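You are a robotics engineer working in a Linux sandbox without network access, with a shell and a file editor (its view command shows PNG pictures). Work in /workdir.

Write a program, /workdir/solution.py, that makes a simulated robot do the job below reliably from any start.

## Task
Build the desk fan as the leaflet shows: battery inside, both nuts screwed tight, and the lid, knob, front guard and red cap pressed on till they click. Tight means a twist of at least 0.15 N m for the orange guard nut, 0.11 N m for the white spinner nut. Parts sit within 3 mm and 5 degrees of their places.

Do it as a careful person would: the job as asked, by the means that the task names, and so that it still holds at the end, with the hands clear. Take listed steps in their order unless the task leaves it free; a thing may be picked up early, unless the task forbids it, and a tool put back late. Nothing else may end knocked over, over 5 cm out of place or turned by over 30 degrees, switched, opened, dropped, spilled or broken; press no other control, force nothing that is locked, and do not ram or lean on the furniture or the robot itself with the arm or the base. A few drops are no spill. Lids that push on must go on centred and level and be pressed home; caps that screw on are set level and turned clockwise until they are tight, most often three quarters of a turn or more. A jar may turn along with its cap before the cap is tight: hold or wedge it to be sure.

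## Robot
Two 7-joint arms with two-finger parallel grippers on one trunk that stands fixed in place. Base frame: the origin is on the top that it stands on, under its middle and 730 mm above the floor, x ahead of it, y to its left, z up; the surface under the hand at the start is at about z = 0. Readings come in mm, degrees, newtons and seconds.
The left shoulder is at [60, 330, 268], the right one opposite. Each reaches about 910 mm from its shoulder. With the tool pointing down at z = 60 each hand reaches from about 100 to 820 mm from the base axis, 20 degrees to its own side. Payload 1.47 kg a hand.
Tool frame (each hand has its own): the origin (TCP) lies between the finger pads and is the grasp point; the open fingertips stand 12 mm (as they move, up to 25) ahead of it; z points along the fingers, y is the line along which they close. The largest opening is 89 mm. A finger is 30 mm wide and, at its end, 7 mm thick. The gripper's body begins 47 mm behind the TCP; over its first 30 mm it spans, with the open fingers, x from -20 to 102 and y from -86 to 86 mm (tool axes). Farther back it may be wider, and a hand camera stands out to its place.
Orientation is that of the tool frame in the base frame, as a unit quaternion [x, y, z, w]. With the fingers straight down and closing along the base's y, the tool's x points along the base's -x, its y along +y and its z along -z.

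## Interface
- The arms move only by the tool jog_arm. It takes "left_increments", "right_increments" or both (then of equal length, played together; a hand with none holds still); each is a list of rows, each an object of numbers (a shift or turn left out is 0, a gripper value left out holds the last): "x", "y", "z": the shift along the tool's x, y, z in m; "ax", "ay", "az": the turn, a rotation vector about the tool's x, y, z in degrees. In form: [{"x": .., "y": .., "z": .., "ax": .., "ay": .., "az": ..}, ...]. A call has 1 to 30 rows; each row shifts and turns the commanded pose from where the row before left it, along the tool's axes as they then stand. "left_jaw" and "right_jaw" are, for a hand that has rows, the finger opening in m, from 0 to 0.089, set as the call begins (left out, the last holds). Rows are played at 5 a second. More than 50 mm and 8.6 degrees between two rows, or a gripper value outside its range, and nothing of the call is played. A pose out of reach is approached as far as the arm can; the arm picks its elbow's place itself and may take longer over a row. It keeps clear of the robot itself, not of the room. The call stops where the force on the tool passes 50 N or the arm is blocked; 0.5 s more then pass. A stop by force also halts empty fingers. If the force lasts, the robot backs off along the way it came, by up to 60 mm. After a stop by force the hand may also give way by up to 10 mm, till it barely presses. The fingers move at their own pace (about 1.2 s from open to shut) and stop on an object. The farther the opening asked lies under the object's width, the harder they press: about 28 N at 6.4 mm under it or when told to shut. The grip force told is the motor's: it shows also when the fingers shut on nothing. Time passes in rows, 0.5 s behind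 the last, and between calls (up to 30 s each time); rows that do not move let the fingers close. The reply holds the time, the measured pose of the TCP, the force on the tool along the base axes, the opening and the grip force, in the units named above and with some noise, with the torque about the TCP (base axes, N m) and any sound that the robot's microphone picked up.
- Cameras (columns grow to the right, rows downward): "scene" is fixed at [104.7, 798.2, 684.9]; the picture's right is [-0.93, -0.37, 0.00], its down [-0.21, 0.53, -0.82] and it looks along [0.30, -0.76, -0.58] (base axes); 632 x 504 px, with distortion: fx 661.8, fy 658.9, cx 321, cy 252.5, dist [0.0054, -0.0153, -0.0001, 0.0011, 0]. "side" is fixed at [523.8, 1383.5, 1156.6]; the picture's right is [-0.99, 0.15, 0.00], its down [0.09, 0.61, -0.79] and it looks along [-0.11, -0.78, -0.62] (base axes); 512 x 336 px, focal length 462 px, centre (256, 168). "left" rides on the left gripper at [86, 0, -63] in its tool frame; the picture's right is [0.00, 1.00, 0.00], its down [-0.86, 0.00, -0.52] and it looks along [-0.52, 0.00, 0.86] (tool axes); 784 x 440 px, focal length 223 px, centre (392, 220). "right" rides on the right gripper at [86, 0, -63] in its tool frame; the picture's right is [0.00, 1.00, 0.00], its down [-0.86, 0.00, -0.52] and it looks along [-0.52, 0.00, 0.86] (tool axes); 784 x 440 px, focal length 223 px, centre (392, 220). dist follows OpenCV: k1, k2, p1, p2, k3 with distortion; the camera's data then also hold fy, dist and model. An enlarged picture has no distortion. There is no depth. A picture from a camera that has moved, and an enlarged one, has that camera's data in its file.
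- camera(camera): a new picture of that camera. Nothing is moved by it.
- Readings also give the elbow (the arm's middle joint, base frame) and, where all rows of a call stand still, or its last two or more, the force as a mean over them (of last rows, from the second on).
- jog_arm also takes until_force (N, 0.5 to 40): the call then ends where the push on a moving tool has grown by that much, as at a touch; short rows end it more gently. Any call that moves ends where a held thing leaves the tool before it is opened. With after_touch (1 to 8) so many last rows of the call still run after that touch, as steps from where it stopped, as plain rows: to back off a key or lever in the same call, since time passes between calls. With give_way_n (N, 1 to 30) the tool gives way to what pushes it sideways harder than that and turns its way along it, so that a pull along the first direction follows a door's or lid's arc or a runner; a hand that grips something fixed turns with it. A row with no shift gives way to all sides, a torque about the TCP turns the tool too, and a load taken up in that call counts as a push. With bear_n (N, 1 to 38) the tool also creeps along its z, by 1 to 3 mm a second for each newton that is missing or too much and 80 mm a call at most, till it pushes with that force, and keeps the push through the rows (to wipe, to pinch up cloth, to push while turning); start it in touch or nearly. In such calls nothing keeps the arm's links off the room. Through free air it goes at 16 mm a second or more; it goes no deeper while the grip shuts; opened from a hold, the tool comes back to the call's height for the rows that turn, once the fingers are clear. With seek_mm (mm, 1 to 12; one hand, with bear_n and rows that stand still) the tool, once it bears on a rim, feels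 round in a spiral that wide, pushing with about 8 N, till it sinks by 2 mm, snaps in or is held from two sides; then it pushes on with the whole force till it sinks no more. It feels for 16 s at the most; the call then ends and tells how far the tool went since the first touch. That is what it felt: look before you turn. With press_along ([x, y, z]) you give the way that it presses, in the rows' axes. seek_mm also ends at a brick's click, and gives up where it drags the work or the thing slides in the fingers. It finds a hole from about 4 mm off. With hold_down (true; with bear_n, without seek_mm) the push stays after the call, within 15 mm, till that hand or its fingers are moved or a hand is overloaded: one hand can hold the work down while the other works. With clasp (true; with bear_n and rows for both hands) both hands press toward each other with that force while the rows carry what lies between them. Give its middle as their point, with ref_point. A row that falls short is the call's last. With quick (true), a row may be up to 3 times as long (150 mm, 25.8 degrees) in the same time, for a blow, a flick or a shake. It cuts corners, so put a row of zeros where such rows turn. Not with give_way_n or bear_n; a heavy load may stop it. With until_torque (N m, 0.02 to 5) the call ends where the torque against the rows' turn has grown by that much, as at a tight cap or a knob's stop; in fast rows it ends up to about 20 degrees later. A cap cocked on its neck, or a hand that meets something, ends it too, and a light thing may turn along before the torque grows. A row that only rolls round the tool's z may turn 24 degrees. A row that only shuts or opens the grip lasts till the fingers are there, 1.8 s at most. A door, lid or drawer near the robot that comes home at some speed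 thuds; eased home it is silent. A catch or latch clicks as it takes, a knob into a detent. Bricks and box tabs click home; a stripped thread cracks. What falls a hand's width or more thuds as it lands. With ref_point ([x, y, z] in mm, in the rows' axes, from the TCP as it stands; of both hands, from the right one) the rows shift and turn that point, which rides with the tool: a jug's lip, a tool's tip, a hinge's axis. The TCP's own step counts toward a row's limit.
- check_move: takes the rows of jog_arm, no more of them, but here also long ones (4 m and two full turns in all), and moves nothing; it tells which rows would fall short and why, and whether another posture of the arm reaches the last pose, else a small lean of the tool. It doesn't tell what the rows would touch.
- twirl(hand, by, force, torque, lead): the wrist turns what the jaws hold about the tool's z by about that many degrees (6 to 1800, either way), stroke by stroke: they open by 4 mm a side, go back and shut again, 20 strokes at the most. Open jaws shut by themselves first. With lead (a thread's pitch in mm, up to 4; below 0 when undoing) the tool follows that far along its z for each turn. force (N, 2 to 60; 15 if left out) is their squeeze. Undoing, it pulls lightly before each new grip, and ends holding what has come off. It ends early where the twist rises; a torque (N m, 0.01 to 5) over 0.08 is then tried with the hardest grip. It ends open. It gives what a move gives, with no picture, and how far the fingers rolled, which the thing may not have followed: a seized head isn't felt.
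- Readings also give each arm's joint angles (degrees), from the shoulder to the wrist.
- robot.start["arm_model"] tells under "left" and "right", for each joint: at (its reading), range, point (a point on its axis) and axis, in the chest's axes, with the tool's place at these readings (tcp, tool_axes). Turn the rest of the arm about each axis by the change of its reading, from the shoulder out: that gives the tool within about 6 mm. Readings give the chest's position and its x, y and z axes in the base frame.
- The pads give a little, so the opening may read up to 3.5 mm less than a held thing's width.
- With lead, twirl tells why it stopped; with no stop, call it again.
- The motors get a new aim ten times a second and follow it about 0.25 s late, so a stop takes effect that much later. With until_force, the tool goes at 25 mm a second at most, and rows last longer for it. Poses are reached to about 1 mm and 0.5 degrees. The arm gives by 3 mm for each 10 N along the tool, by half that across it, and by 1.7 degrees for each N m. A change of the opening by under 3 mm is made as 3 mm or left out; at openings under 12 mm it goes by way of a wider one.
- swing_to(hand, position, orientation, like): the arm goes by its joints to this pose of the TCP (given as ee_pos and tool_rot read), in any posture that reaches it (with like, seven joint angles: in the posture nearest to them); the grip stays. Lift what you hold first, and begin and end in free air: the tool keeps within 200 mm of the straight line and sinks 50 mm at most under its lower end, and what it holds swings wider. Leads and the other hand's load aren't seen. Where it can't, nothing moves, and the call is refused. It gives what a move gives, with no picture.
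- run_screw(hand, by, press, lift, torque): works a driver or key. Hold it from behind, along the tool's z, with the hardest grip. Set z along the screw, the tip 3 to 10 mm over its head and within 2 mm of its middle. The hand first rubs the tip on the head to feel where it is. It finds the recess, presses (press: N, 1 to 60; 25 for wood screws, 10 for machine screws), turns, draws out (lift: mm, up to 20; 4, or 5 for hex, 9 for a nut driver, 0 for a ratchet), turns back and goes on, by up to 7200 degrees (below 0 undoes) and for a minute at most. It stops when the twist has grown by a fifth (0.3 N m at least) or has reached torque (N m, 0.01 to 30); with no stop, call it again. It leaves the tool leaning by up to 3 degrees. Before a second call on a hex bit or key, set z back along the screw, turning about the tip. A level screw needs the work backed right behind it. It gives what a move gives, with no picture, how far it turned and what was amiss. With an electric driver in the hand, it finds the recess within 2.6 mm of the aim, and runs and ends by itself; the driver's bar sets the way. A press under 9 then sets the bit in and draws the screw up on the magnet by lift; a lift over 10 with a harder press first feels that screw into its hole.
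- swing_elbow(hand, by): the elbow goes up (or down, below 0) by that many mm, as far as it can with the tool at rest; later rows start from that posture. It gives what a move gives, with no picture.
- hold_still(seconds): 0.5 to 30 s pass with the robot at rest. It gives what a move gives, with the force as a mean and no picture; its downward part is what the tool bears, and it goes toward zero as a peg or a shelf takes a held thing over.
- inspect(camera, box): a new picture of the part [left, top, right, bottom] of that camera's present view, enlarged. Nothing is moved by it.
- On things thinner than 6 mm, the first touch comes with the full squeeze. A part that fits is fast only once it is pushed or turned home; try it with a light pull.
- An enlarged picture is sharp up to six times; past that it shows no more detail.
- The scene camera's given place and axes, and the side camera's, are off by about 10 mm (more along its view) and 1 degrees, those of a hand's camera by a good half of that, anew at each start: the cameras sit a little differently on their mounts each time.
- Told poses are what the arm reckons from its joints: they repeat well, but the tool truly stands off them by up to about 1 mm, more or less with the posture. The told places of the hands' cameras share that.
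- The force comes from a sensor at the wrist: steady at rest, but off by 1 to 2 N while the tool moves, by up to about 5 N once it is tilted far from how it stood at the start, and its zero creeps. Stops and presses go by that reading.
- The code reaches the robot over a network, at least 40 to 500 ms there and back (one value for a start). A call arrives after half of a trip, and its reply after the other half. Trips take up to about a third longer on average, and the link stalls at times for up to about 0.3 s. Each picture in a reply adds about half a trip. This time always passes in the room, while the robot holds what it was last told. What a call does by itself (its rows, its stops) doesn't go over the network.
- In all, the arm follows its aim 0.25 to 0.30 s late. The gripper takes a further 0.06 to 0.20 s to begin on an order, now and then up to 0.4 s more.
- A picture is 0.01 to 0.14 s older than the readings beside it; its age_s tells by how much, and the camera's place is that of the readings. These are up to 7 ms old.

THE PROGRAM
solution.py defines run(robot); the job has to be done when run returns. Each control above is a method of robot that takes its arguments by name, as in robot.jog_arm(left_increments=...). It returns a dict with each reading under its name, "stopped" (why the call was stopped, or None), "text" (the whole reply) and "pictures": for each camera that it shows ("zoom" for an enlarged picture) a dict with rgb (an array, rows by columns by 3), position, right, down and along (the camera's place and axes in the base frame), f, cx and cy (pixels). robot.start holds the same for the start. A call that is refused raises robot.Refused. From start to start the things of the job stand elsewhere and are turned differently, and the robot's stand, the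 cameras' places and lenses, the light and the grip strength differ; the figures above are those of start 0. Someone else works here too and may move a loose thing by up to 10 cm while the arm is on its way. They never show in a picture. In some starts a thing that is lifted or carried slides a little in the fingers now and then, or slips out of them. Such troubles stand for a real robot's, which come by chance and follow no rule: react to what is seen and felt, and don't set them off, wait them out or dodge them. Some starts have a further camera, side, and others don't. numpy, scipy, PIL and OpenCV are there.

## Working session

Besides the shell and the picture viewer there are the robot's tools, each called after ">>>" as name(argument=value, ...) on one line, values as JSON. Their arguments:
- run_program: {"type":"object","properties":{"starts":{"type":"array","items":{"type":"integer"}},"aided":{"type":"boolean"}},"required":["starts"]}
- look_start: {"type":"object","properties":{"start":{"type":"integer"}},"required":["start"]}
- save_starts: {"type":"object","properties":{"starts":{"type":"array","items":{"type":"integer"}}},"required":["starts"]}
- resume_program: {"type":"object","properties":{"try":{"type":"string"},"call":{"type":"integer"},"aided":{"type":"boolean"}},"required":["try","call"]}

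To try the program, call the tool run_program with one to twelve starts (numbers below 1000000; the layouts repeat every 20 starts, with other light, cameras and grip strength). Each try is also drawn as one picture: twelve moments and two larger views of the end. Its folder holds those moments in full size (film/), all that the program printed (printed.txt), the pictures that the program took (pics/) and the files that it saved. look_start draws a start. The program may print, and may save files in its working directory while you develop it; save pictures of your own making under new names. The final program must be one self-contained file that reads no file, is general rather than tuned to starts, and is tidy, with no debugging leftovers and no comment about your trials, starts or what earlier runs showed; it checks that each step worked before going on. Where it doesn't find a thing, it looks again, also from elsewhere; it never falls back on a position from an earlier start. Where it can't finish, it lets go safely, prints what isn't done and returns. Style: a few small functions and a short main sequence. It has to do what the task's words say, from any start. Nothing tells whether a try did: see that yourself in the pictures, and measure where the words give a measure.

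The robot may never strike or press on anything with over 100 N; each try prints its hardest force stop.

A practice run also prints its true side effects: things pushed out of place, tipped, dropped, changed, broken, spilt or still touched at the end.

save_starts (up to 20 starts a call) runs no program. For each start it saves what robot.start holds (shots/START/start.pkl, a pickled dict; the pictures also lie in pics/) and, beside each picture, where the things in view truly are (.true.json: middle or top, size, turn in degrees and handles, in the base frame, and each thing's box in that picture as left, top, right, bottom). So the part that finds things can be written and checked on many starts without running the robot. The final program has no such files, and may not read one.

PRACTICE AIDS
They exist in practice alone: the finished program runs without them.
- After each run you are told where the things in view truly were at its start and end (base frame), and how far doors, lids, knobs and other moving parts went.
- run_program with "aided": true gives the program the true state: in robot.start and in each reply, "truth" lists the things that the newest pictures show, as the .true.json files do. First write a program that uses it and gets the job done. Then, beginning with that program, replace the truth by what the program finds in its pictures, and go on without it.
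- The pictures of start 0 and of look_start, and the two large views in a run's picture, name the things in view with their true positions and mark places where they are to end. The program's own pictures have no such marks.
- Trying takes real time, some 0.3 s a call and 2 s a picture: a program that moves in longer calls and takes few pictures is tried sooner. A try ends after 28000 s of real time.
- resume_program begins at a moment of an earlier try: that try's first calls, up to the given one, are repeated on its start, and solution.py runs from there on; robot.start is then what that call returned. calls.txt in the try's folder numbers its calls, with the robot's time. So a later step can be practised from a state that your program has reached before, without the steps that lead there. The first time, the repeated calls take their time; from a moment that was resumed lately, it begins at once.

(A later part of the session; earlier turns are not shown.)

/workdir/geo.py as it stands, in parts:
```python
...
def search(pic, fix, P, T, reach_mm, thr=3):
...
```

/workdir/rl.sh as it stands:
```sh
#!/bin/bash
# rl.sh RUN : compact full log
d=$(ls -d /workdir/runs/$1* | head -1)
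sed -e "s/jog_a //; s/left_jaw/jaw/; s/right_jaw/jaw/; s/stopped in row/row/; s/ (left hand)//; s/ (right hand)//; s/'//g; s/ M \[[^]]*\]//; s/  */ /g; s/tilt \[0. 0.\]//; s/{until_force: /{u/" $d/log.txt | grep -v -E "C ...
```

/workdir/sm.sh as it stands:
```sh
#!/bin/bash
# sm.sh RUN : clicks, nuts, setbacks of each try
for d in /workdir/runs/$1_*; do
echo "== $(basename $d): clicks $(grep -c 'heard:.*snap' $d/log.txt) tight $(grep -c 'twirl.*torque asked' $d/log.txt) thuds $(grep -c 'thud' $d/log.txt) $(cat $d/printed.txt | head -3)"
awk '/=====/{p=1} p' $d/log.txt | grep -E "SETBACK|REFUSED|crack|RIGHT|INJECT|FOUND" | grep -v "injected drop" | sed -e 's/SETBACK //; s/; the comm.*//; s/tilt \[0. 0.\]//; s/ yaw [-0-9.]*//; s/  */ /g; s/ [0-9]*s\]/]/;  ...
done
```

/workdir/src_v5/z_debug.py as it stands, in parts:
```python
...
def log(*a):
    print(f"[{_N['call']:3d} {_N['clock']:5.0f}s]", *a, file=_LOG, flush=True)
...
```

>>> run_program(starts=[20,21,22,23,24,25,26,27], aided=true)

```text
start 20: the program ran to its end; ended at 809 s after 361 calls; force stops 0; side effects: none; picture: runs/031_start20/film.png
truly, at the start (base frame, mm): desk fan base middle [334.0, -50.0, 85.0], turned -90.0 degrees; green battery pack middle [439.0, 85.0, 14.0], turned 0.0 degrees; white rear guard middle [418.0, 232.0, 24.0], turned -90.0 degrees; blue fan blade middle [290.0, 111.0, 15.0], turned -120.0 degrees; grey battery lid middle [274.0, -202.0, 14.0], turned -90.0 degrees; yellow speed knob middle [264.0, -290.0, 13.0], turned -90.0 degrees; orange guard nut middle [374.0, -185.0, 11.0], turned -90.0 degrees; white spinner nut middle [449.0, -185.0, 15.0], turned -90.0 degrees; blue rimmed front guard middle [416.0, -332.0, 33.0], turned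 -90.0 degrees; red centre cap middle [264.0, -360.0, 13.0], turned -90.0 degrees; black parts tray middle [364.0, -50.0, 4.0], turned -90.0 degrees; fan leaflet middle [632.0, 278.0, 133.0], turned -89.0 degrees
truly, at the end (base frame, mm): desk fan base middle [334.0, -50.0, 85.0], turned -90.0 degrees; green battery pack middle [273.0, -28.0, 23.0], turned -90.0 degrees; white rear guard middle [402.0, -49.0, 129.0], turned -118.0 degrees; blue fan blade middle [399.0, -25.0, 150.0], turned 48.0 degrees; grey battery lid middle [273.0, -28.0, 43.0], turned -90.0 degrees; yellow speed knob middle [273.0, -102.0, 47.0], turned -59.0 degrees; orange guard nut middle [402.0, -50.0, 119.0], turned 27.0 degrees; white spinner nut middle [449.0, -185.0, 15.0], turned -90.0 degrees; blue rimmed front guard middle [416.0, -332.0, 33.0], turned -90.0 degrees; red centre cap middle [264.0, -360.0, 13.0], turned -90.0 degrees; fan leaflet middle [632.0, 278.0, 133.0], turned -89.0 degrees
Not done: blade, spinner nut, front guard, red cap, because the blade was not found.

start 21: the program ran to its end; ended at 1481 s after 596 calls; force stops 0; side effects: none; picture: runs/031_start21/film.png
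truly, at the start (base frame, mm): desk fan base middle [331.0, -102.0, 85.0], turned -90.0 degrees; green battery pack middle [437.0, 33.0, 14.0], turned 0.0 degrees; white rear guard middle [415.0, 180.0, 24.0], turned -90.0 degrees; blue fan blade middle [287.0, 58.0, 15.0], turned -120.0 degrees; grey battery lid middle [272.0, -254.0, 14.0], turned -90.0 degrees; yellow speed knob middle [262.0, -342.0, 13.0], turned -90.0 degrees; orange guard nut middle [372.0, -237.0, 11.0], turned -90.0 degrees; white spinner nut middle [447.0, -237.0, 15.0], turned -90.0 degrees; blue rimmed front guard middle [414.0, -384.0, 33.0], turned -90.0 degrees; red centre cap middle [262.0, -412.0, 13.0], turned -90.0 degrees; fan leaflet middle [628.0, 214.0, 133.0], turned -89.0 degrees; black parts tray middle [362.0, -102.0, 4.0], turned -90.0 degrees
truly, at the end (base frame, mm): desk fan base middle [332.0, -101.0, 85.0], turned -90.0 degrees; green battery pack middle [271.0, -80.0, 23.0], turned -89.0 degrees; white rear guard middle [400.0, -101.0, 129.0], turned -121.0 degrees; blue fan blade middle [394.0, -91.0, 143.0], turned 125.0 degrees; grey battery lid middle [271.0, -80.0, 43.0], turned -90.0 degrees; yellow speed knob middle [271.0, -154.0, 47.0], turned 165.0 degrees; orange guard nut middle [400.0, -101.0, 119.0], turned -76.0 degrees; white spinner nut middle [400.0, -101.0, 164.0], turned -35.0 degrees; blue rimmed front guard middle [400.0, -101.0, 171.0], turned -41.0 degrees; red centre cap middle [400.0, -101.0, 201.0], turned 141.0 degrees; fan leaflet middle [628.0, 214.0, 133.0], turned -89.0 degrees; black parts tray middle [362.0, -102.0, 4.0], turned -90.0 degrees

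start 22: the program ran to its end; ended at 1312 s after 532 calls; force stops 0; side effects: none; picture: runs/031_start22/film.png
truly, at the start (base frame, mm): desk fan base middle [332.0, -52.0, 85.0], turned -90.0 degrees; green battery pack middle [437.0, 84.0, 14.0], turned 0.0 degrees; white rear guard middle [416.0, 231.0, 24.0], turned -90.0 degrees; blue fan blade middle [288.0, 109.0, 15.0], turned -120.0 degrees; grey battery lid middle [273.0, -204.0, 14.0], turned -90.0 degrees; yellow speed knob middle [263.0, -292.0, 13.0], turned -90.0 degrees; orange guard nut middle [373.0, -186.0, 11.0], turned -90.0 degrees; white spinner nut middle [448.0, -186.0, 15.0], turned -90.0 degrees; blue rimmed front guard middle [415.0, -333.0, 33.0], turned -90.0 degrees; red centre cap middle [263.0, -362.0, 13.0], turned -90.0 degrees; black parts tray middle [362.0, -51.0, 4.0], turned -90.0 degrees; fan leaflet middle [635.0, 275.0, 133.0], turned -89.0 degrees
truly, at the end (base frame, mm): desk fan base middle [333.0, -51.0, 85.0], turned -90.0 degrees; green battery pack middle [271.0, -29.0, 23.0], turned -90.0 degrees; white rear guard middle [401.0, -51.0, 129.0], turned -119.0 degrees; blue fan blade middle [394.0, -42.0, 143.0], turned 129.0 degrees; grey battery lid middle [271.0, -29.0, 43.0], turned -90.0 degrees; yellow speed knob middle [271.0, -103.0, 47.0], turned -58.0 degrees; orange guard nut middle [400.0, -51.0, 119.0], turned 31.0 degrees; white spinner nut middle [400.0, -51.0, 170.0], turned 16.0 degrees; blue rimmed front guard middle [415.0, -333.0, 33.0], turned -90.0 degrees; red centre cap middle [263.0, -361.0, 13.0], turned -90.0 degrees; fan leaflet middle [635.0, 275.0, 133.0], turned -89.0 degrees
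Not done: spinner nut, front guard, red cap, because the spinner nut could not be fitted.

start 23: the program ran to its end; ended at 1531 s after 500 calls; force stops 0; side effects: none; picture: runs/031_start23/film.png
truly, at the start (base frame, mm): desk fan base middle [337.0, -8.0, 85.0], turned -90.0 degrees; green battery pack middle [442.0, 128.0, 14.0], turned 0.0 degrees; white rear guard middle [421.0, 275.0, 24.0], turned -90.0 degrees; blue fan blade middle [293.0, 153.0, 15.0], turned -120.0 degrees; grey battery lid middle [278.0, -160.0, 14.0], turned -90.0 degrees; yellow speed knob middle [268.0, -248.0, 13.0], turned -90.0 degrees; orange guard nut middle [378.0, -143.0, 11.0], turned -90.0 degrees; white spinner nut middle [473.0, -139.0, 15.0], turned -60.0 degrees; blue rimmed front guard middle [420.0, -289.0, 33.0], turned -90.0 degrees; red centre cap middle [269.0, -318.0, 13.0], turned -90.0 degrees; black parts tray middle [368.0, -8.0, 4.0], turned -90.0 degrees; fan leaflet middle [631.0, 310.0, 133.0], turned -90.0 degrees
truly, at the end (base frame, mm): desk fan base middle [337.0, -7.0, 85.0], turned -90.0 degrees; green battery pack middle [276.0, 15.0, 23.0], turned -90.0 degrees; white rear guard middle [406.0, -8.0, 129.0], turned -119.0 degrees; blue fan blade middle [413.0, 0.0, 143.0], turned 46.0 degrees; grey battery lid middle [276.0, 14.0, 43.0], turned -90.0 degrees; yellow speed knob middle [276.0, -60.0, 47.0], turned -89.0 degrees; orange guard nut middle [405.0, -7.0, 119.0], turned 29.0 degrees; white spinner nut middle [409.0, -101.0, 15.0], turned 84.0 degrees; blue rimmed front guard middle [420.0, -289.0, 33.0], turned -90.0 degrees; red centre cap middle [269.0, -318.0, 13.0], turned -90.0 degrees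; fan leaflet middle [631.0, 310.0, 133.0], turned -90.0 degrees
Not done: spinner nut, front guard, red cap, because the spinner nut could not be fitted.

start 24: the program ran to its end; ended at 1185 s after 428 calls; force stops 0; side effects: none; picture: runs/031_start24/film.png
truly, at the start (base frame, mm): desk fan base middle [282.0, -2.0, 85.0], turned -90.0 degrees; green battery pack middle [438.0, 94.0, 14.0], turned 84.0 degrees; white rear guard middle [367.0, 280.0, 24.0], turned -90.0 degrees; blue fan blade middle [239.0, 158.0, 15.0], turned -120.0 degrees; grey battery lid middle [223.0, -154.0, 14.0], turned -90.0 degrees; yellow speed knob middle [213.0, -242.0, 13.0], turned -90.0 degrees; orange guard nut middle [323.0, -137.0, 11.0], turned -90.0 degrees; white spinner nut middle [398.0, -137.0, 15.0], turned -90.0 degrees; blue rimmed front guard middle [365.0, -284.0, 33.0], turned -90.0 degrees; red centre cap middle [213.0, -312.0, 13.0], turned -90.0 degrees; black parts tray middle [313.0, -2.0, 4.0], turned -90.0 degrees; fan leaflet middle [576.0, 365.0, 133.0], turned -90.0 degrees
truly, at the end (base frame, mm): desk fan base middle [283.0, -2.0, 85.0], turned -90.0 degrees; green battery pack middle [221.0, 19.0, 23.0], turned 90.0 degrees; white rear guard middle [351.0, -3.0, 129.0], turned -118.0 degrees; blue fan blade middle [340.0, 1.0, 143.0], turned 157.0 degrees; grey battery lid middle [222.0, 20.0, 43.0], turned -90.0 degrees; yellow speed knob middle [221.0, -54.0, 47.0], turned -44.0 degrees; orange guard nut middle [350.0, -2.0, 119.0], turned 23.0 degrees; white spinner nut middle [350.0, -2.0, 164.0], turned 14.0 degrees; blue rimmed front guard middle [377.0, -268.0, 33.0], turned 95.0 degrees; red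 centre cap middle [213.0, -312.0, 13.0], turned -90.0 degrees; fan leaflet middle [576.0, 365.0, 133.0], turned -90.0 degrees
Not done: front guard, red cap, because the front guard was not found.

start 25: the program ran to its end; ended at 1435 s after 608 calls; force stops 0; side effects: none; picture: runs/031_start25/film.png
truly, at the start (base frame, mm): desk fan base middle [285.0, -70.0, 85.0], turned -91.0 degrees; green battery pack middle [392.0, 64.0, 14.0], turned -1.0 degrees; white rear guard middle [373.0, 212.0, 24.0], turned -91.0 degrees; blue fan blade middle [243.0, 92.0, 15.0], turned -121.0 degrees; grey battery lid middle [224.0, -221.0, 14.0], turned -91.0 degrees; yellow speed knob middle [213.0, -309.0, 13.0], turned -91.0 degrees; orange guard nut middle [324.0, -205.0, 11.0], turned -91.0 degrees; white spinner nut middle [399.0, -206.0, 15.0], turned -91.0 degrees; blue rimmed front guard middle [365.0, -352.0, 33.0], turned -91.0 degrees; red centre cap middle [213.0, -379.0, 13.0], turned -91.0 degrees; black parts tray middle [316.0, -70.0, 4.0], turned -91.0 degrees; fan leaflet middle [581.0, 260.0, 133.0], turned -90.0 degrees
truly, at the end (base frame, mm): desk fan base middle [287.0, -72.0, 85.0], turned -92.0 degrees; green battery pack middle [226.0, -48.0, 23.0], turned -92.0 degrees; white rear guard middle [355.0, -74.0, 129.0], turned -120.0 degrees; blue fan blade middle [364.0, -69.0, 143.0], turned 34.0 degrees; grey battery lid middle [226.0, -49.0, 43.0], turned -92.0 degrees; yellow speed knob middle [224.0, -123.0, 47.0], turned -47.0 degrees; orange guard nut middle [354.0, -74.0, 119.0], turned 24.0 degrees; white spinner nut middle [354.0, -74.0, 164.0], turned 26.0 degrees; blue rimmed front guard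 middle [355.0, -74.0, 171.0], turned -56.0 degrees; red centre cap middle [355.0, -74.0, 201.0], turned -47.0 degrees; fan leaflet middle [581.0, 260.0, 133.0], turned -90.0 degrees

start 26: the program ran to its end; ended at 1370 s after 533 calls; force stops 0; side effects: none; picture: runs/031_start26/film.png
truly, at the start (base frame, mm): desk fan base middle [334.0, -50.0, 85.0], turned -90.0 degrees; green battery pack middle [439.0, 85.0, 14.0], turned 0.0 degrees; white rear guard middle [418.0, 232.0, 24.0], turned -90.0 degrees; blue fan blade middle [290.0, 111.0, 15.0], turned -120.0 degrees; grey battery lid middle [274.0, -202.0, 14.0], turned -90.0 degrees; yellow speed knob middle [264.0, -290.0, 13.0], turned -90.0 degrees; orange guard nut middle [374.0, -185.0, 11.0], turned -90.0 degrees; white spinner nut middle [449.0, -185.0, 15.0], turned -90.0 degrees; blue rimmed front guard middle [416.0, -332.0, 33.0], turned -90.0 degrees; red centre cap middle [264.0, -360.0, 13.0], turned -90.0 degrees; black parts tray middle [364.0, -50.0, 4.0], turned -90.0 degrees; fan leaflet middle [633.0, 198.0, 133.0], turned -91.0 degrees
truly, at the end (base frame, mm): desk fan base middle [334.0, -50.0, 85.0], turned -90.0 degrees; green battery pack middle [273.0, -29.0, 23.0], turned -90.0 degrees; white rear guard middle [403.0, -50.0, 129.0], turned -117.0 degrees; blue fan blade middle [394.0, -42.0, 143.0], turned 139.0 degrees; grey battery lid middle [273.0, -28.0, 43.0], turned -90.0 degrees; yellow speed knob middle [273.0, -102.0, 47.0], turned 165.0 degrees; orange guard nut middle [402.0, -50.0, 119.0], turned 76.0 degrees; white spinner nut middle [448.0, -79.0, 124.0], turned -112.0 degrees; blue rimmed front guard middle [416.0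, -332.0, 33.0], turned -90.0 degrees; red centre cap middle [264.0, -360.0, 13.0], turned -90.0 degrees; fan leaflet middle [633.0, 198.0, 133.0], turned -91.0 degrees
Not done: spinner nut, front guard, red cap, because the spinner nut could not be fitted.

start 27: the program ran to its end; ended at 1760 s after 694 calls; force stops 0; side effects: none; picture: runs/031_start27/film.png
truly, at the start (base frame, mm): desk fan base middle [284.0, 0.0, 85.0], turned -90.0 degrees; green battery pack middle [389.0, 135.0, 14.0], turned 0.0 degrees; white rear guard middle [368.0, 282.0, 24.0], turned -90.0 degrees; blue fan blade middle [240.0, 161.0, 15.0], turned -120.0 degrees; grey battery lid middle [224.0, -152.0, 14.0], turned -90.0 degrees; yellow speed knob middle [214.0, -240.0, 13.0], turned -90.0 degrees; orange guard nut middle [324.0, -135.0, 11.0], turned -90.0 degrees; white spinner nut middle [399.0, -135.0, 15.0], turned -90.0 degrees; blue rimmed front guard middle [366.0, -282.0, 33.0], turned -90.0 degrees; red centre cap middle [214.0, -310.0, 13.0], turned -90.0 degrees; black parts tray middle [314.0, 0.0, 4.0], turned -90.0 degrees; fan leaflet middle [581.0, 305.0, 133.0], turned -91.0 degrees
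truly, at the end (base frame, mm): desk fan base middle [285.0, 1.0, 85.0], turned -90.0 degrees; green battery pack middle [224.0, 23.0, 23.0], turned -90.0 degrees; white rear guard middle [353.0, 1.0, 129.0], turned -118.0 degrees; blue fan blade middle [346.0, 9.0, 143.0], turned 131.0 degrees; grey battery lid middle [223.0, 23.0, 43.0], turned -90.0 degrees; yellow speed knob middle [223.0, -51.0, 47.0], turned -45.0 degrees; orange guard nut middle [352.0, 0.0, 119.0], turned 39.0 degrees; white spinner nut middle [352.0, 0.0, 164.0], turned 10.0 degrees; blue rimmed front guard middle [353.0, 1.0, 171.0], turned -61.0 degrees; red centre cap middle [353.0, 1.0, 201.0], turned -30.0 degrees; fan leaflet middle [581.0, 305.0, 133.0], turned -91.0 degrees
```

```bash
cd /workdir; ./sm.sh 031 | awk '!/FOUND/ || last!~/FOUND/ {print} {last=$0}' | cut -c1-120
```

```text
== 031_start20: clicks 2 tight 1 thuds 0 Not done: blade, spinner nut, front guard, red cap, because the blade was not f
[108] the lid is not where it was expected
[117] FOUND lid 0 [ 287.9 -229.3 4. ] 
[273] INJECT guard nut  [ 1.6 2.0 106.9 ]
[288] FOUND guard nut 0 [400.4 -50.1 117.8] tilt [-0.2 0.2]
[316] INJECT blade  [ -9.7 16.4 138.2 ]
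== 031_start21: clicks 4 tight 2 thuds 3 
[235] INJECT guard nut  [ -17.0 -109.9 156. ]
[243] FOUND guard nut 0 [ 202.8 -339.0 7.1] tilt [ -0.0 -14.5]
[293] INJECT blade  [-106.7 169.3 36.2 ]
[300] FOUND blade 0 [290.5 69.1 4. ] 
[378] INJECT spinner nut  [ 3.1 0.5 75.8 ]
[426] FOUND spinner nut 1 [220.7 -78.8 16.8] tilt [-9.9 5.4]
[429] the spinner nut has moved
[438] FOUND spinner nut 0 [144.4 -70.1 115.9 ] tilt [-0.2 57.1 ]
[442] the spinner nut is not where it was expected
[475] FOUND spinner nut 0 [ 399.8 -101.9 159.3] tilt [-0.1 -1.4 ]
[502] INJECT front guard  [ 1.4 -0.1 114.4 ]
[515] FOUND front guard 0 [ 399.8 -101.9 143.4] tilt [-0.1 0.1]
[545] INJECT red cap  [-137.2 -310.1 -13.6 ]
[554] FOUND red cap 0 [ 327.2 -393.3 4.9 ] 
== 031_start22: clicks 2 tight 1 thuds 1 Not done: spinner nut, front guard, red cap, because the spinner nut could not 
[114] the lid is not where it was expected
[123] FOUND lid 0 [ 296.1 -184.5 4. ] 
[242] INJECT guard nut  [ -13.3 -137.5 156.8 ]
[251] FOUND guard nut 0 [ 384.0 -177.3 4. ] 
[310] INJECT blade  [-106.7 168.4 -29.8 ]
[317] FOUND blade 0 [295.1 117.7 4. ] 
[353] the spinner nut is not where it was expected
[363] FOUND spinner nut 0 [ 447.6 -185.1 5.2] 
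[383] INJECT spinner nut  [ 2.0 2.5 66.9 ]
[400] FOUND spinner nut 1 [221.9 -17.8 16.0] tilt [1.2 5.2]
[403] the spinner nut has moved
[429] FOUND spinner nut 1 [379.4 -67.1 205.9] tilt [9.7 3.6]
[431] the spinner nut is not where it was expected
[443] FOUND spinner nut 1 [222.3 -18.3 16.5] tilt [-3.7 4.6]
[446] the spinner nut has moved
[477] FOUND spinner nut 1 [336.5 -67.7 237.1] tilt [14.5 24.8]
[479] the spinner nut is not where it was expected
[504] FOUND spinner nut 1 [255.5 -65.5 209.8] tilt [-2.1 -7.0]
[507] the spinner nut has moved
[523] FOUND spinner nut 1 [222.2 -22.0 17.3] tilt [-2.6 5.3]
== 031_start23: clicks 2 tight 1 thuds 2 Not done: spinner nut, front guard, red cap, because the spinner nut could not 
[230] INJECT guard nut  [ 0.9 1.9 121.8 ]
[245] FOUND guard nut 0 [404.4 -7.1 117.9] tilt [0.1 0.0]
[275] INJECT blade  [-107.4 169.3 -16. ]
[282] FOUND blade 0 [299.0 161.7 4. ] 
[321] INJECT spinner nut  [ -6.9 -110.2 106.9 ]
[337] FOUND spinner nut 1 [227.9 16.5 24.7] tilt [2.6 2.4]
[343] the spinner nut has moved
[352] FOUND spinner nut 0 [142.5 19.5 119.5] tilt [-0.1 56.2]
[356] the spinner nut is not where it was expected
[373] FOUND spinner nut 1 [226.5 -10.8 18.2] tilt [5.7 3.4]
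[379] the spinner nut is not where it was expected
[409] FOUND spinner nut 1 [404.8 -29.1 190.2] tilt [ 8.7 -2.2]
[416] the spinner nut has moved
[424] FOUND spinner nut 1 [406.0 54.9 247.1] tilt [60.9 -7.6]
[427] the spinner nut is not where it was expected
[473] FOUND spinner nut 1 [457.2 155.5 116.6] tilt [3.1 2.9]
[476] the spinner nut is not where it was expected
[491] FOUND spinner nut 1 [226.4 22.0 18.4] tilt [-0.7 3.0]
== 031_start24: clicks 2 tight 2 thuds 2 Not done: front guard, red cap, because the front guard was not found.
[225] INJECT guard nut  [ -6.9 -60.8 156.6 ]
[237] FOUND guard nut 0 [347.3 -45.1 111.9] tilt [ 0.4 -0.0]
[291] INJECT blade  [-64.0 102.1 137.8 ]
[299] FOUND blade 0 [254.1 192.8 4. ] 
[343] INJECT spinner nut  [ 2.7 2.8 79.5 ]
[372] FOUND spinner nut 0 [350.1 -2.2 160.0] tilt [0.2 0.3]
[404] INJECT front guard  [ 5.6 -106.1 128.1 ]
== 031_start25: clicks 4 tight 2 thuds 2 
[160] the battery did not go onto its seat
[169] FOUND battery 0 [386.1 63.8 4.5] 
[356] INJECT guard nut  [ 1.8 2.1 90.1 ]
[371] FOUND guard nut 0 [352.3 -70.4 117.8 ] tilt [-0.0 0.1]
[398] INJECT blade  [-103.7 170.8 13.1 ]
[405] FOUND blade 0 [250.8 100.1 4. ] 
[452] INJECT spinner nut  [ 1.2 3. 96.8 ]
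[481] FOUND spinner nut 0 [353.6 -74.4 159.5] tilt [ 0.4 -0.5]
[508] INJECT front guard  [ 11.6 -278.6 64.4 ]
[513] FOUND front guard 0 [ 365.8 -353.0 4. ] 
[569] INJECT red cap  [ 4.2 4.3 65.6 ]
[581] FOUND red cap 1 [357.5 -72.9 184.5 ] tilt [ 5.0 -4.1]
[583] the red cap has moved
[589] FOUND red cap 0 [354.9 -74.6 193.3 ] tilt [-0.1 0.3]
== 031_start26: clicks 2 tight 1 thuds 2 Not done: spinner nut, front guard, red cap, because the spinner nut could not 
[236] INJECT guard nut  [ -16.9 -153.7 155.6 ]
[244] FOUND guard nut 0 [ 422.4 -163.1 4. ] 
[320] INJECT blade  [-107.3 168.2 91.5 ]
[325] FOUND blade 0 [294.5 120.4 4. ] 
[383] the spinner nut has moved
[397] FOUND spinner nut 1 [223.7 -17.7 23.6] tilt [-4.5 4.8]
[400] the spinner nut is not where it was expected
[419] FOUND spinner nut 1 [223.6 -44.8 23.0] tilt [7.0 4.9 ]
[422] the spinner nut is not where it was expected
[431] FOUND spinner nut 0 [ 447.3 -188.5 6.1] 
[451] INJECT spinner nut  [ 4.9 -0.1 90.3 ]
[479] FOUND spinner nut 1 [394.3 -70.0 188.3] tilt [12.3 3.4]
[481] the spinner nut has moved
[493] FOUND spinner nut 1 [224.4 -48.2 25.5] tilt [-0.7 3.0]
[496] the spinner nut is not where it was expected
[505] FOUND spinner nut 0 [143.3 -55.2 113.8] tilt [ 0.1 51.9]
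[509] the spinner nut is not where it was expected
[524] FOUND spinner nut 1 [224.5 -37.5 13.9] tilt [0.7 0.1]
== 031_start27: clicks 4 tight 2 thuds 2 
[226] INJECT guard nut  [ -20.4 -157.8 61.6 ]
[237] FOUND guard nut 0 [ 330.7 -156.8 4. ] 
[306] INJECT blade  [-107.1 168.2 68.1 ]
[311] FOUND blade 0 [247.4 169.0 4. ] 
[353] INJECT spinner nut  [ 1.1 2.2 99.1 ]
[399] FOUND spinner nut 1 [173.9 23.4 13.5] tilt [-1. 3.5]
[405] the spinner nut is not where it was expected
[439] FOUND spinner nut 0 [351.0 0.2 160.2] tilt [-0.7 -0.7]
[473] INJECT front guard  [ 0.9 0.1 95. ]
[486] FOUND front guard 0 [352.2 0.5 143.7] tilt [-0.0 0.0]
[520] INJECT red cap  [ 4.3 4.9 58.8 ]
[532] FOUND red cap 2 [353.3 0.7 197.5] tilt [-0.0 -0.1 ]
[568] RIGHTED red cap 2
[569] FOUND red cap 2 [259.0 510.6 -0.5] 
[569] the red cap does not stand upright
[574] FOUND red cap 2 [258.9 510.7 -0.8] 
[605] the fingers did not close on the red cap
[610] FOUND red cap 2 [289.2 507.2 -0.1] 
[643] RIGHTED red cap 2
[644] FOUND red cap 0 [255.6 510.8 -0.4] 
```

```bash
cd /workdir && cat > t17.py <<'EOF'
import glob,re,sys
import numpy as np
for d in sorted(glob.glob('runs/'+sys.argv[1]+'_*')):
    for l in open(d+'/log.txt'):
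        if 'confirm '+sys.argv[2] in l:
            m=re.search(r'fit '+sys.argv[2]+r' (\d*) *\[(.*?)\].*q (\S+).*T \[(.*?)\] \S+ (\S+)',last)
            c=re.search(r'\[ *(\d+) .*confirm [a-z ]+\[(.*?)\] yaw \S+ tilt \[(.*?)\] q (\S+)',l)
            if m and float(c[4])>.55:
                p=np.array(c[2].split(),float); T=np.array(m[4].split(','),float)
                print(d[-2:],c[1],'post',m[1] or 0,'q1',m[3],'q2',c[4],p.round(),np.array(c[3].split(),float).round(),'TRUE' if np.hypot(*(p-T)[:2])<8 else '',T,m[5])
        if ' fit ' in l: last=l
EOF
python3 t17.py 031 "spinner nut"; ./rl.sh 031_start26 376 400 170 | grep -v posture
```

```text
21 405 post 1 q1 0.85 q2 0.58 [ 245. -108.  248.] [13.  0.]  [ 399. -101.  170.] 0
21 426 post 1 q1 0.82 q2 0.74 [221. -79.  17.] [-10.   5.]  [ 399. -101.  170.] 0
21 438 post 0 q1 0.86 q2 0.96 [144. -70. 116.] [-0. 57.]  [ 399. -101.  170.] 0
21 475 post 0 q1 1.00 q2 1.00 [ 400. -102.  159.] [-0. -1.] TRUE [ 399. -101.  170.] 0
22 262 post 1 q1 0.82 q2 0.74 [222. -19.  11.] [-1.  5.]  [ 448. -186.   15.] 0
22 400 post 1 q1 0.82 q2 0.74 [222. -18.  16.] [1. 5.]  [400. -51. 170.] 0
22 429 post 1 q1 0.82 q2 0.80 [379. -67. 206.] [10.  4.]  [400. -51. 170.] 0
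22 443 post 1 q1 0.81 q2 0.74 [222. -18.  17.] [-4.  5.]  [400. -51. 170.] 0
22 477 post 1 q1 0.97 q2 0.62 [337. -68. 237.] [15. 25.]  [400. -51. 170.] 0
22 504 post 1 q1 0.90 q2 0.61 [256. -66. 210.] [-2. -7.]  [400. -51. 170.] 0
22 523 post 1 q1 0.82 q2 0.75 [222. -22.  17.] [-3.  5.]  [400. -51. 170.] 0
23 337 post 1 q1 0.82 q2 0.73 [228.  17.  25.] [3. 2.]  [ 409. -101.   15.] 180
23 352 post 0 q1 0.88 q2 0.93 [143.  20. 120.] [-0. 56.]  [ 409. -101.   15.] 180
23 373 post 1 q1 0.82 q2 0.76 [227. -11.  18.] [6. 3.]  [ 409. -101.   15.] 180
23 409 post 1 q1 0.88 q2 0.71 [405. -29. 190.] [ 9. -2.]  [ 409. -101.   15.] 180
23 424 post 1 q1 0.81 q2 0.61 [406.  55. 247.] [61. -8.]  [ 409. -101.   15.] 180
23 473 post 1 q1 0.90 q2 0.72 [457. 156. 117.] [3. 3.]  [ 409. -101.   15.] 180
23 491 post 1 q1 0.82 q2 0.74 [226.  22.  18.] [-1.  3.]  [ 409. -101.   15.] 180
24 372 post 0 q1 1.00 q2 1.00 [350.  -2. 160.] [0. 0.] TRUE [350.  -2. 170.] 0
25 481 post 0 q1 1.00 q2 0.99 [354. -74. 160.] [ 0. -1.] TRUE [354. -74. 170.] 0
26 261 post 1 q1 0.82 q2 0.58 [243. -94. 108.] [-10.  -2.]  [ 450. -185.   15.] 0
26 271 post 1 q1 0.87 q2 0.65 [401. -70. 186.] [ 8. -3.]  [ 450. -185.   15.] 0
26 397 post 1 q1 0.82 q2 0.72 [224. -18.  24.] [-4.  5.]  [ 449. -189.   15.] 0
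26 419 post 1 q1 0.82 q2 0.76 [224. -45.  23.] [7. 5.]  [ 449. -189.   15.] 0
26 479 post 1 q1 0.83 q2 0.69 [394. -70. 188.] [12.  3.]  [448. -79. 124.] 86
26 493 post 1 q1 0.82 q2 0.73 [224. -48.  26.] [-1.  3.]  [448. -79. 124.] 86
26 505 post 0 q1 0.89 q2 0.92 [143. -55. 114.] [ 0. 52.]  [448. -79. 124.] 86
26 524 post 1 q1 0.82 q2 0.75 [225. -38.  14.] [1. 0.]  [448. -79. 124.] 86
27 399 post 1 q1 0.82 q2 0.67 [174.  23.  14.] [-1.  4.]  [352.   0. 170.] 0
27 439 post 0 q1 1.00 q2 0.99 [351.   0. 160.] [-1. -1.] TRUE [352.   0. 170.] 0
[376 970s] l -> [403.7, -49.2, 196.7] y134.5 t1.6 j [10, 111, 1] el [129, 258, 548] w 35.9 0.1 F [0.1, -0.4, -0.1] 
[377 971s] l {jaw: 0.042} -> [404.4, -48.2, 216.6] y134.5 t1.6 j [8, 109, 1] el [126, 262, 550] w 42.1 0.0 F [-0.1, -0.3, -0.4] 
[378 971s] fit blade [402.57 -50.79 132.37] yaw -87.1  q 0.83 moved [-0.1 -0.47 0. ] T [395.0, -42.0, 143.0] 135.0 0
[378 971s] seat [0.03 0.32 0.37] 0.0
[378 971s] ===== spinner nut
[378 971s] seat [ -1.78 -18.59 31.8 ] 8.3
[379 974s] l -> [405.4, -47.2, 269.7] y134.5 t1.6 j [7, 102, 1] el [120, 268, 553] w 42.1 0.0 F [-0.1, -0.1, -0.5] 
[380 979s] l -> [320.9, 420.1, 289.8] y-90.5 t0.1 j [-42, 141, 81] el [-99, 343, 519] w 42.1 0.1 F [0.1, -0.3, -0.1] 
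[380 979s] grasp [400.82 -70.6 215.19] yaw -119.9 tilt [0.67 0.76] room 101.9
[381 985s] r {jaw: 0.04} -> [401.6, -71.1, 269.8] y-119.9 t0.8 j [-9, 120, -24] el [66, -326, 566] w 39.5 0.1 F [-0.2, 0.1, -0.6] 
[382 987s] r {jaw: 0.04} -> [401.1, -71.3, 259.9] y-120.0 t1.2 j [-9, 121, -24] el [65, -327, 566] w 39.5 0.0 F [0.0, 0.2, 0.1] 
[383 987s] fit spinner nut [418.31 -48.4 215.93] yaw -89.9 tilt [ 7.6 -3.24] q 0.69 moved [17.56 21.3 30.13] T [449.0, -189.0, 15.0] -88.0 0
[383 987s] setback the spinner nut has moved
[383 987s] SETBACK the spinner nut has moved
[384 991s] r {jaw: 0.0395} -> [401.2, -71.3, 259.9] y-120.0 t1.2 j [-9, 121, -24] el [65, -327, 566] w 39.5 0.0 F [0.2, 0.2, -0.1] 
[385 992s] swing r {hand: right, by: 250} -> [401.2, -71.3, 259.9] y-120.0 t1.2 j [-9, 121, -24] el [65, -327, 566] w 39.5 0.1 F [0.1, 0.1, 0.1] [right hand out of reach,
[386 992s] fit spinner nut [418.47 -48.62 215.91] yaw -89.9 tilt [ 7.6 -3.24] q 0.72 moved [ 0.16 -0.22 -0.02] T [449.0, -189.0, 15.0] -88.0 0
[386 992s] fit spinner nut [418.27 -49.73 215.51] yaw -89.9  q 0.71 moved [ 0.08 -0.02 0. ] T [449.0, -189.0, 15.0] -88.0 0
[386 992s] setback this is not the spinner nut
[387 998s] r -> [401.4, -71.2, 270.1] y-120.0 t1.2 j [-9, 120, -24] el [64, -327, 566] w 39.5 0.0 F [0.3, 0.2, -0.6] 
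[388 1003s] r -> [334.5, -51.8, 289.0] y0.2 t0.3 j [-17, 124, -133] el [44, -363, 563] w 39.5 0.0 F [0.3, 0.2, -0.7] 
[390 1003s] fit spinner nut [ 448.33 -189.64 4. ] yaw 0.0  q 0.77 moved [1.5 3.48 0. ] T [449.0, -189.0, 15.0] -88.0 0
[390 1003s] fit spinner nut [ 447.96 -189.35 4.61] yaw 0.0  q 0.77 moved [-0. -0. 0.] T [449.0, -189.0, 15.0] -88.0 0
[390 1003s] setback this is not the spinner nut
[391 1003s] fit spinner nut [423.92 63.55 4. ] yaw 0.0  q 0.35 moved [-2.91 0.66 0. ] T [449.0, -189.0, 15.0] -88.0 0
[391 1003s] fit spinner nut 1 [439.13 65.28 -15.75] yaw 127.8  q 0.00 moved [0. 0. 0.] T [449.0, -189.0, 15.0] -88.0 0
[391 1003s] setback this is not the spinner nut
[392 1003s] fit spinner nut [460.04 75.45 4. ] yaw 0.0  q 0.32 moved [ 1.21 -3.44 0. ] T [449.0, -189.0, 15.0] -88.0 0
[392 1003s] fit spinner nut 1 [442.74 65.96 15.4 ] yaw 113.1  q 0.55 moved [-5.46 -2.31 0. ] T [449.0, -189.0, 15.0] -88.0 0
[392 1003s] setback this is not the spinner nut
[393 1003s] fit spinner nut [227.16 -40.77 37. ] yaw 0.0  q 0.43 moved [0.33 0.34 0. ] T [449.0, -189.0, 15.0] -88.0 0
[393 1003s] fit spinner nut 1 [224.37 -40.64 12.49] yaw -0.9  q 0.78 moved [-0.01 0.11 0. ] T [449.0, -189.0, 15.0] -88.0 0
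[393 1003s] setback this is not the spinner nut
[394 1003s] fit spinner nut [226.84 -15.01 37. ] yaw 0.0  q 0.40 moved [0.01 0.1 0. ] T [449.0, -189.0, 15.0] -88.0 0
[394 1003s] fit spinner nut 1 [225.84 -19.25 49.22] yaw 0.0  q 0.82 moved [ 0.02 -0.62 0. ] T [449.0, -189.0, 15.0] -88.0 0
[396 1027s] r -> [334.8, 8.6, 288.6] y0.2 t0.2 j [-8, 116, -128] el [69, -324, 565] w 39.5 0.0 F [0.1, 0.5, -0.5] 
[397 1027s] confirm spinner nut [223.76 -17.73 23.64] yaw -0.2 tilt [-4.5 4.84] q 0.72
[397 1027s] FOUND spinner nut 1 [223.76 -17.73 23.64] yaw -0.2 tilt [-4.5 4.84]
[397 1027s] grasp [216.5 -15.06 57.58] yaw 0.8 tilt [ -4.32 -19.18] room -9.5
[398 1030s] r {jaw: 0.04} -> [145.3, 0.3, 260.5] y0.6 t19.7 j [-26, 137, -93] el [10, -401, 553] w 39.5 0.0 F [0.1, 0.2, -0.6] 
[399 1032s] r {jaw: 0.04} -> [201.3, -11.4, 100.3] y0.9 t19.4 j [-11, 153, -86] el [44, -326, 565] w 39.5 0.1 F [0.2, 0.1, -0.5] 
[400 1032s] fit spinner nut 1 [203.53 -15.66 25.2 ] yaw -5.2 tilt [-4.5 4.84] q 0.46 moved [-20.23 2.07 1.56] T [449.0, -189.0, 15.0] -88.0 0
[400 1032s] setback the spinner nut is not where it was expected
[400 1032s] SETBACK the spinner nut is not where it was expected
```

```bash
cd /workdir && ./rl.sh 031_start25 72 112 175 | grep -v posture
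```

```text
[ 72 147s] fit battery [392.79 64.91 5.6 ] yaw -0.5  q 1.00 moved [1.37 1.08 0. ] T [392.0, 64.0, 14.0] -1.0 0
[ 73 150s] l {u6} -> [387.1, 64.8, 56.9] y179.3 t8.1 j [6, 144, 50] el [121, 274, 554] w 50.9 0.0 F [0.0, -0.3, 0.1] 
[ 74 152s] l {u4.5} -> [389.4, 65.0, 42.6] y179.8 t7.7 j [9, 144, 49] el [131, 264, 549] w 50.9 0.1 F [0.1, -0.2, 0.1] 
[ 75 152s] fit battery [392.72 64.75 4.53] yaw -0.5  q 1.00 moved [-0.06 -0.16 -1.07] T [392.0, 64.0, 14.0] -1.0 0
[ 76 155s] l {jaw: 0.028} -> [389.4, 64.9, 42.7] y179.8 t7.7 j [9, 144, 49] el [131, 264, 549] w 36.8 23.4 F [0.1, -0.6, -0.1] 
[ 77 158s] l {u4.5} -> [385.4, 64.6, 72.1] y179.8 t7.7 j [4, 144, 49] el [113, 283, 557] w 36.8 23.2 F [-0.4, -0.3, -1.3] 
[ 78 158s] held battery [388.94 64.83 32.52] yaw -0.4 tilt [-0.01 -0. ] q 1.00 moved [ 0.23 0.14 -1.74] T [388.0, 64.0, 41.0] 0.0 1
[ 79 161s] l -> [357.8, 65.7, 268.1] y179.7 t7.7 j [-20, 132, 48] el [32, 371, 562] w 36.8 23.3 F [-0.2, -0.2, -1.4] 
[ 80 165s] l -> [224.3, -42.6, 269.5] y89.6 t7.6 j [-19, 131, -25] el [54, 376, 562] w 36.8 23.7 F [0.1, -0.5, -1.0] 
[ 81 165s] held battery [225.03 -46.22 229.92] yaw -89.8 tilt [-0.1 0.17] q 1.00 moved [ 0.54 -0. 0. ] T [224.0, -45.0, 237.0] -90.0 3
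[ 82 165s] sight base [285.71 -69.02 4. ] yaw -0.5  q 0.77 moved [0.38 0.38 0. ] T [285.0, -70.0, 85.0] -91.0 0
[ 83 168s] l -> [223.1, -43.6, 90.3] y88.5 t7.4 j [-2, 147, -30] el [79, 291, 563] w 36.8 23.5 F [0.0, -0.3, -0.9] 
[ 84 168s] held battery [223.92 -47.2 50.72] yaw -91.1 tilt [-0.06 -0.14] q 1.00 moved [-0.03 -0. -0. ] T [223.0, -46.0, 58.0] -91.0 3
[ 85 171s] l {u6} -> [223.7, -42.9, 81.1] y89.0 t7.4 j [0, 147, -30] el [81, 284, 561] w 36.8 23.1 F [-0.2, -0.1, -0.8] 
[ 86 172s] l {u4.5} -> [223.9, -43.2, 77.7] y89.0 t7.3 j [0, 147, -31] el [82, 281, 561] w 36.8 23.9 F [-0.1, 0.2, 0.3] row 4: TOUCH 
[ 87 172s] held battery [224.74 -46.83 38.13] yaw -90.6 tilt [-0.11 -0.08] q 1.00 moved [0.03 0. 0. ] T [224.0, -46.0, 46.0] -91.0 4
[ 87 172s] seat [ 0.42 -0.29 24.63] 0.8
[ 88 174s] l -> [223.7, -43.0, 81.0] y89.0 t7.4 j [0, 147, -30] el [81, 284, 561] w 36.8 23.1 F [0.2, 0.0, -1.5] 
[ 89 176s] l {u6} -> [224.8, -43.0, 81.5] y89.5 t7.0 j [0, 147, -29] el [81, 283, 561] w 36.8 23.6 F [0.0, -0.4, -1.2] 
[ 90 178s] l {u6} -> [224.9, -43.2, 81.1] y89.0 t7.4 j [0, 147, -31] el [81, 284, 561] w 36.8 23.3 F [0.0, -0.2, -0.9] 
[ 91 179s] l {u6} -> [223.7, -43.4, 81.8] y89.0 t6.8 j [0, 147, -30] el [81, 284, 561] w 36.8 23.2 F [-0.1, 0.0, -0.9] 
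[ 92 181s] l {u6} -> [224.9, -42.4, 81.1] y89.0 t6.8 j [0, 147, -30] el [81, 283, 561] w 36.8 23.7 F [0.1, -0.1, -0.8] 
[ 93 182s] l {u6} -> [224.6, -42.9, 81.0] y89.0 t7.3 j [0, 147, -31] el [81, 284, 561] w 36.8 22.9 F [0.2, -0.2, -1.0] 
[ 94 184s] l {u4.5} -> [224.7, -43.2, 77.3] y89.0 t7.3 j [0, 147, -31] el [82, 281, 561] w 36.8 23.1 F [0.2, -0.2, -0.2] row 4: TOUCH 
[ 95 184s] held battery [225.65 -46.81 38.49] yaw -90.6 tilt [-0.21 -0.04] q 1.00 moved [0.13 0.09 0.75] T [224.0, -46.0, 45.0] -91.0 4
[ 95 184s] seat [ 1.32 -0.27 24.99] 0.9
[ 96 186s] l -> [224.5, -43.2, 81.0] y89.0 t7.4 j [0, 147, -31] el [81, 284, 561] w 36.8 23.5 F [0.1, -0.1, -1.1] 
[ 97 188s] l {u6} -> [222.4, -43.1, 81.3] y89.0 t6.8 j [0, 147, -30] el [81, 284, 561] w 36.8 22.6 F [-0.1, 0.1, -1.1] 
[ 98 189s] l {u6} -> [222.8, -42.0, 81.0] y89.0 t6.8 j [0, 147, -30] el [81, 284, 561] w 36.8 23.1 F [0.2, 0.0, -1.1] 
[ 99 191s] l {u6} -> [222.6, -42.6, 80.5] y89.0 t7.3 j [0, 147, -30] el [81, 284, 561] w 36.8 23.7 F [0.1, 0.0, -1.3] 
[100 192s] l {u4.5} -> [222.8, -42.8, 77.3] y89.0 t7.3 j [0, 147, -30] el [82, 281, 561] w 36.8 23.4 F [0.3, -0.5, 0.4] row 4: TOUCH 
[101 192s] held battery [223.85 -46.44 39.01] yaw -90.4 tilt [-0.35 -0.01] q 1.00 moved [0.11 0.06 0.5 ] T [223.0, -45.0, 45.0] -91.0 4
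[101 192s] seat [-0.47 0.1 25.51] 1.2
[102 194s] l -> [222.6, -42.6, 80.8] y89.0 t7.3 j [0, 147, -30] el [81, 285, 562] w 36.8 23.6 F [0.1, -0.2, -1.2] 
[103 196s] l {u6} -> [223.4, -43.8, 81.4] y89.0 t6.8 j [0, 147, -30] el [81, 283, 561] w 36.8 23.0 F [0.1, 0.1, -1.1] 
[104 198s] l {u4.5} -> [223.6, -44.1, 76.4] y89.0 t6.8 j [1, 147, -30] el [83, 279, 560] w 36.8 23.3 F [-0.6, -0.1, -1.2] row 4: TOUCH 
[105 198s] held battery [224.7 -47.51 38.09] yaw -90.2 tilt [-0.01 0.02] q 1.00 moved [0.05 0. 0. ] T [223.0, -46.0, 44.0] -91.0 6
[105 198s] seat [ 0.38 -0.97 24.59] 1.4
[106 200s] l -> [223.7, -44.1, 80.8] y89.0 t6.8 j [0, 147, -30] el [82, 282, 561] w 36.8 23.0 F [-0.2, -0.1, -1.2] 
[107 202s] l {u6} -> [223.6, -43.1, 80.4] y89.0 t6.8 j [0, 147, -30] el [81, 283, 561] w 36.8 23.1 F [-0.1, 0.1, -1.3] 
[108 203s] l {u6} -> [223.8, -42.1, 79.8] y88.5 t6.3 j [0, 147, -30] el [82, 282, 561] w 36.8 23.4 F [0.0, 0.1, -1.2] 
[109 205s] l {u6} -> [223.7, -42.0, 80.5] y88.5 t6.3 j [0, 147, -30] el [81, 283, 561] w 36.8 23.4 F [-0.1, 0.0, -1.2] 
[110 206s] l {u6} -> [222.8, -42.0, 80.9] y89.0 t6.8 j [0, 147, -30] el [81, 284, 561] w 36.8 23.3 F [-0.2, 0.2, -1.4] 
[111 208s] l {u6} -> [223.8, -42.8, 80.2] y88.5 t6.8 j [0, 147, -30] el [81, 283, 561] w 36.8 22.9 F [-0.1, 0.1, -0.9] 
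[112 210s] l {u4.5} -> [223.9, -42.1, 76.3] y88.5 t6.8 j [0, 147, -31] el [82, 280, 561] w 36.8 23.8 F [-0.2, -0.4, 0.2] row 4: TOUCH 
```

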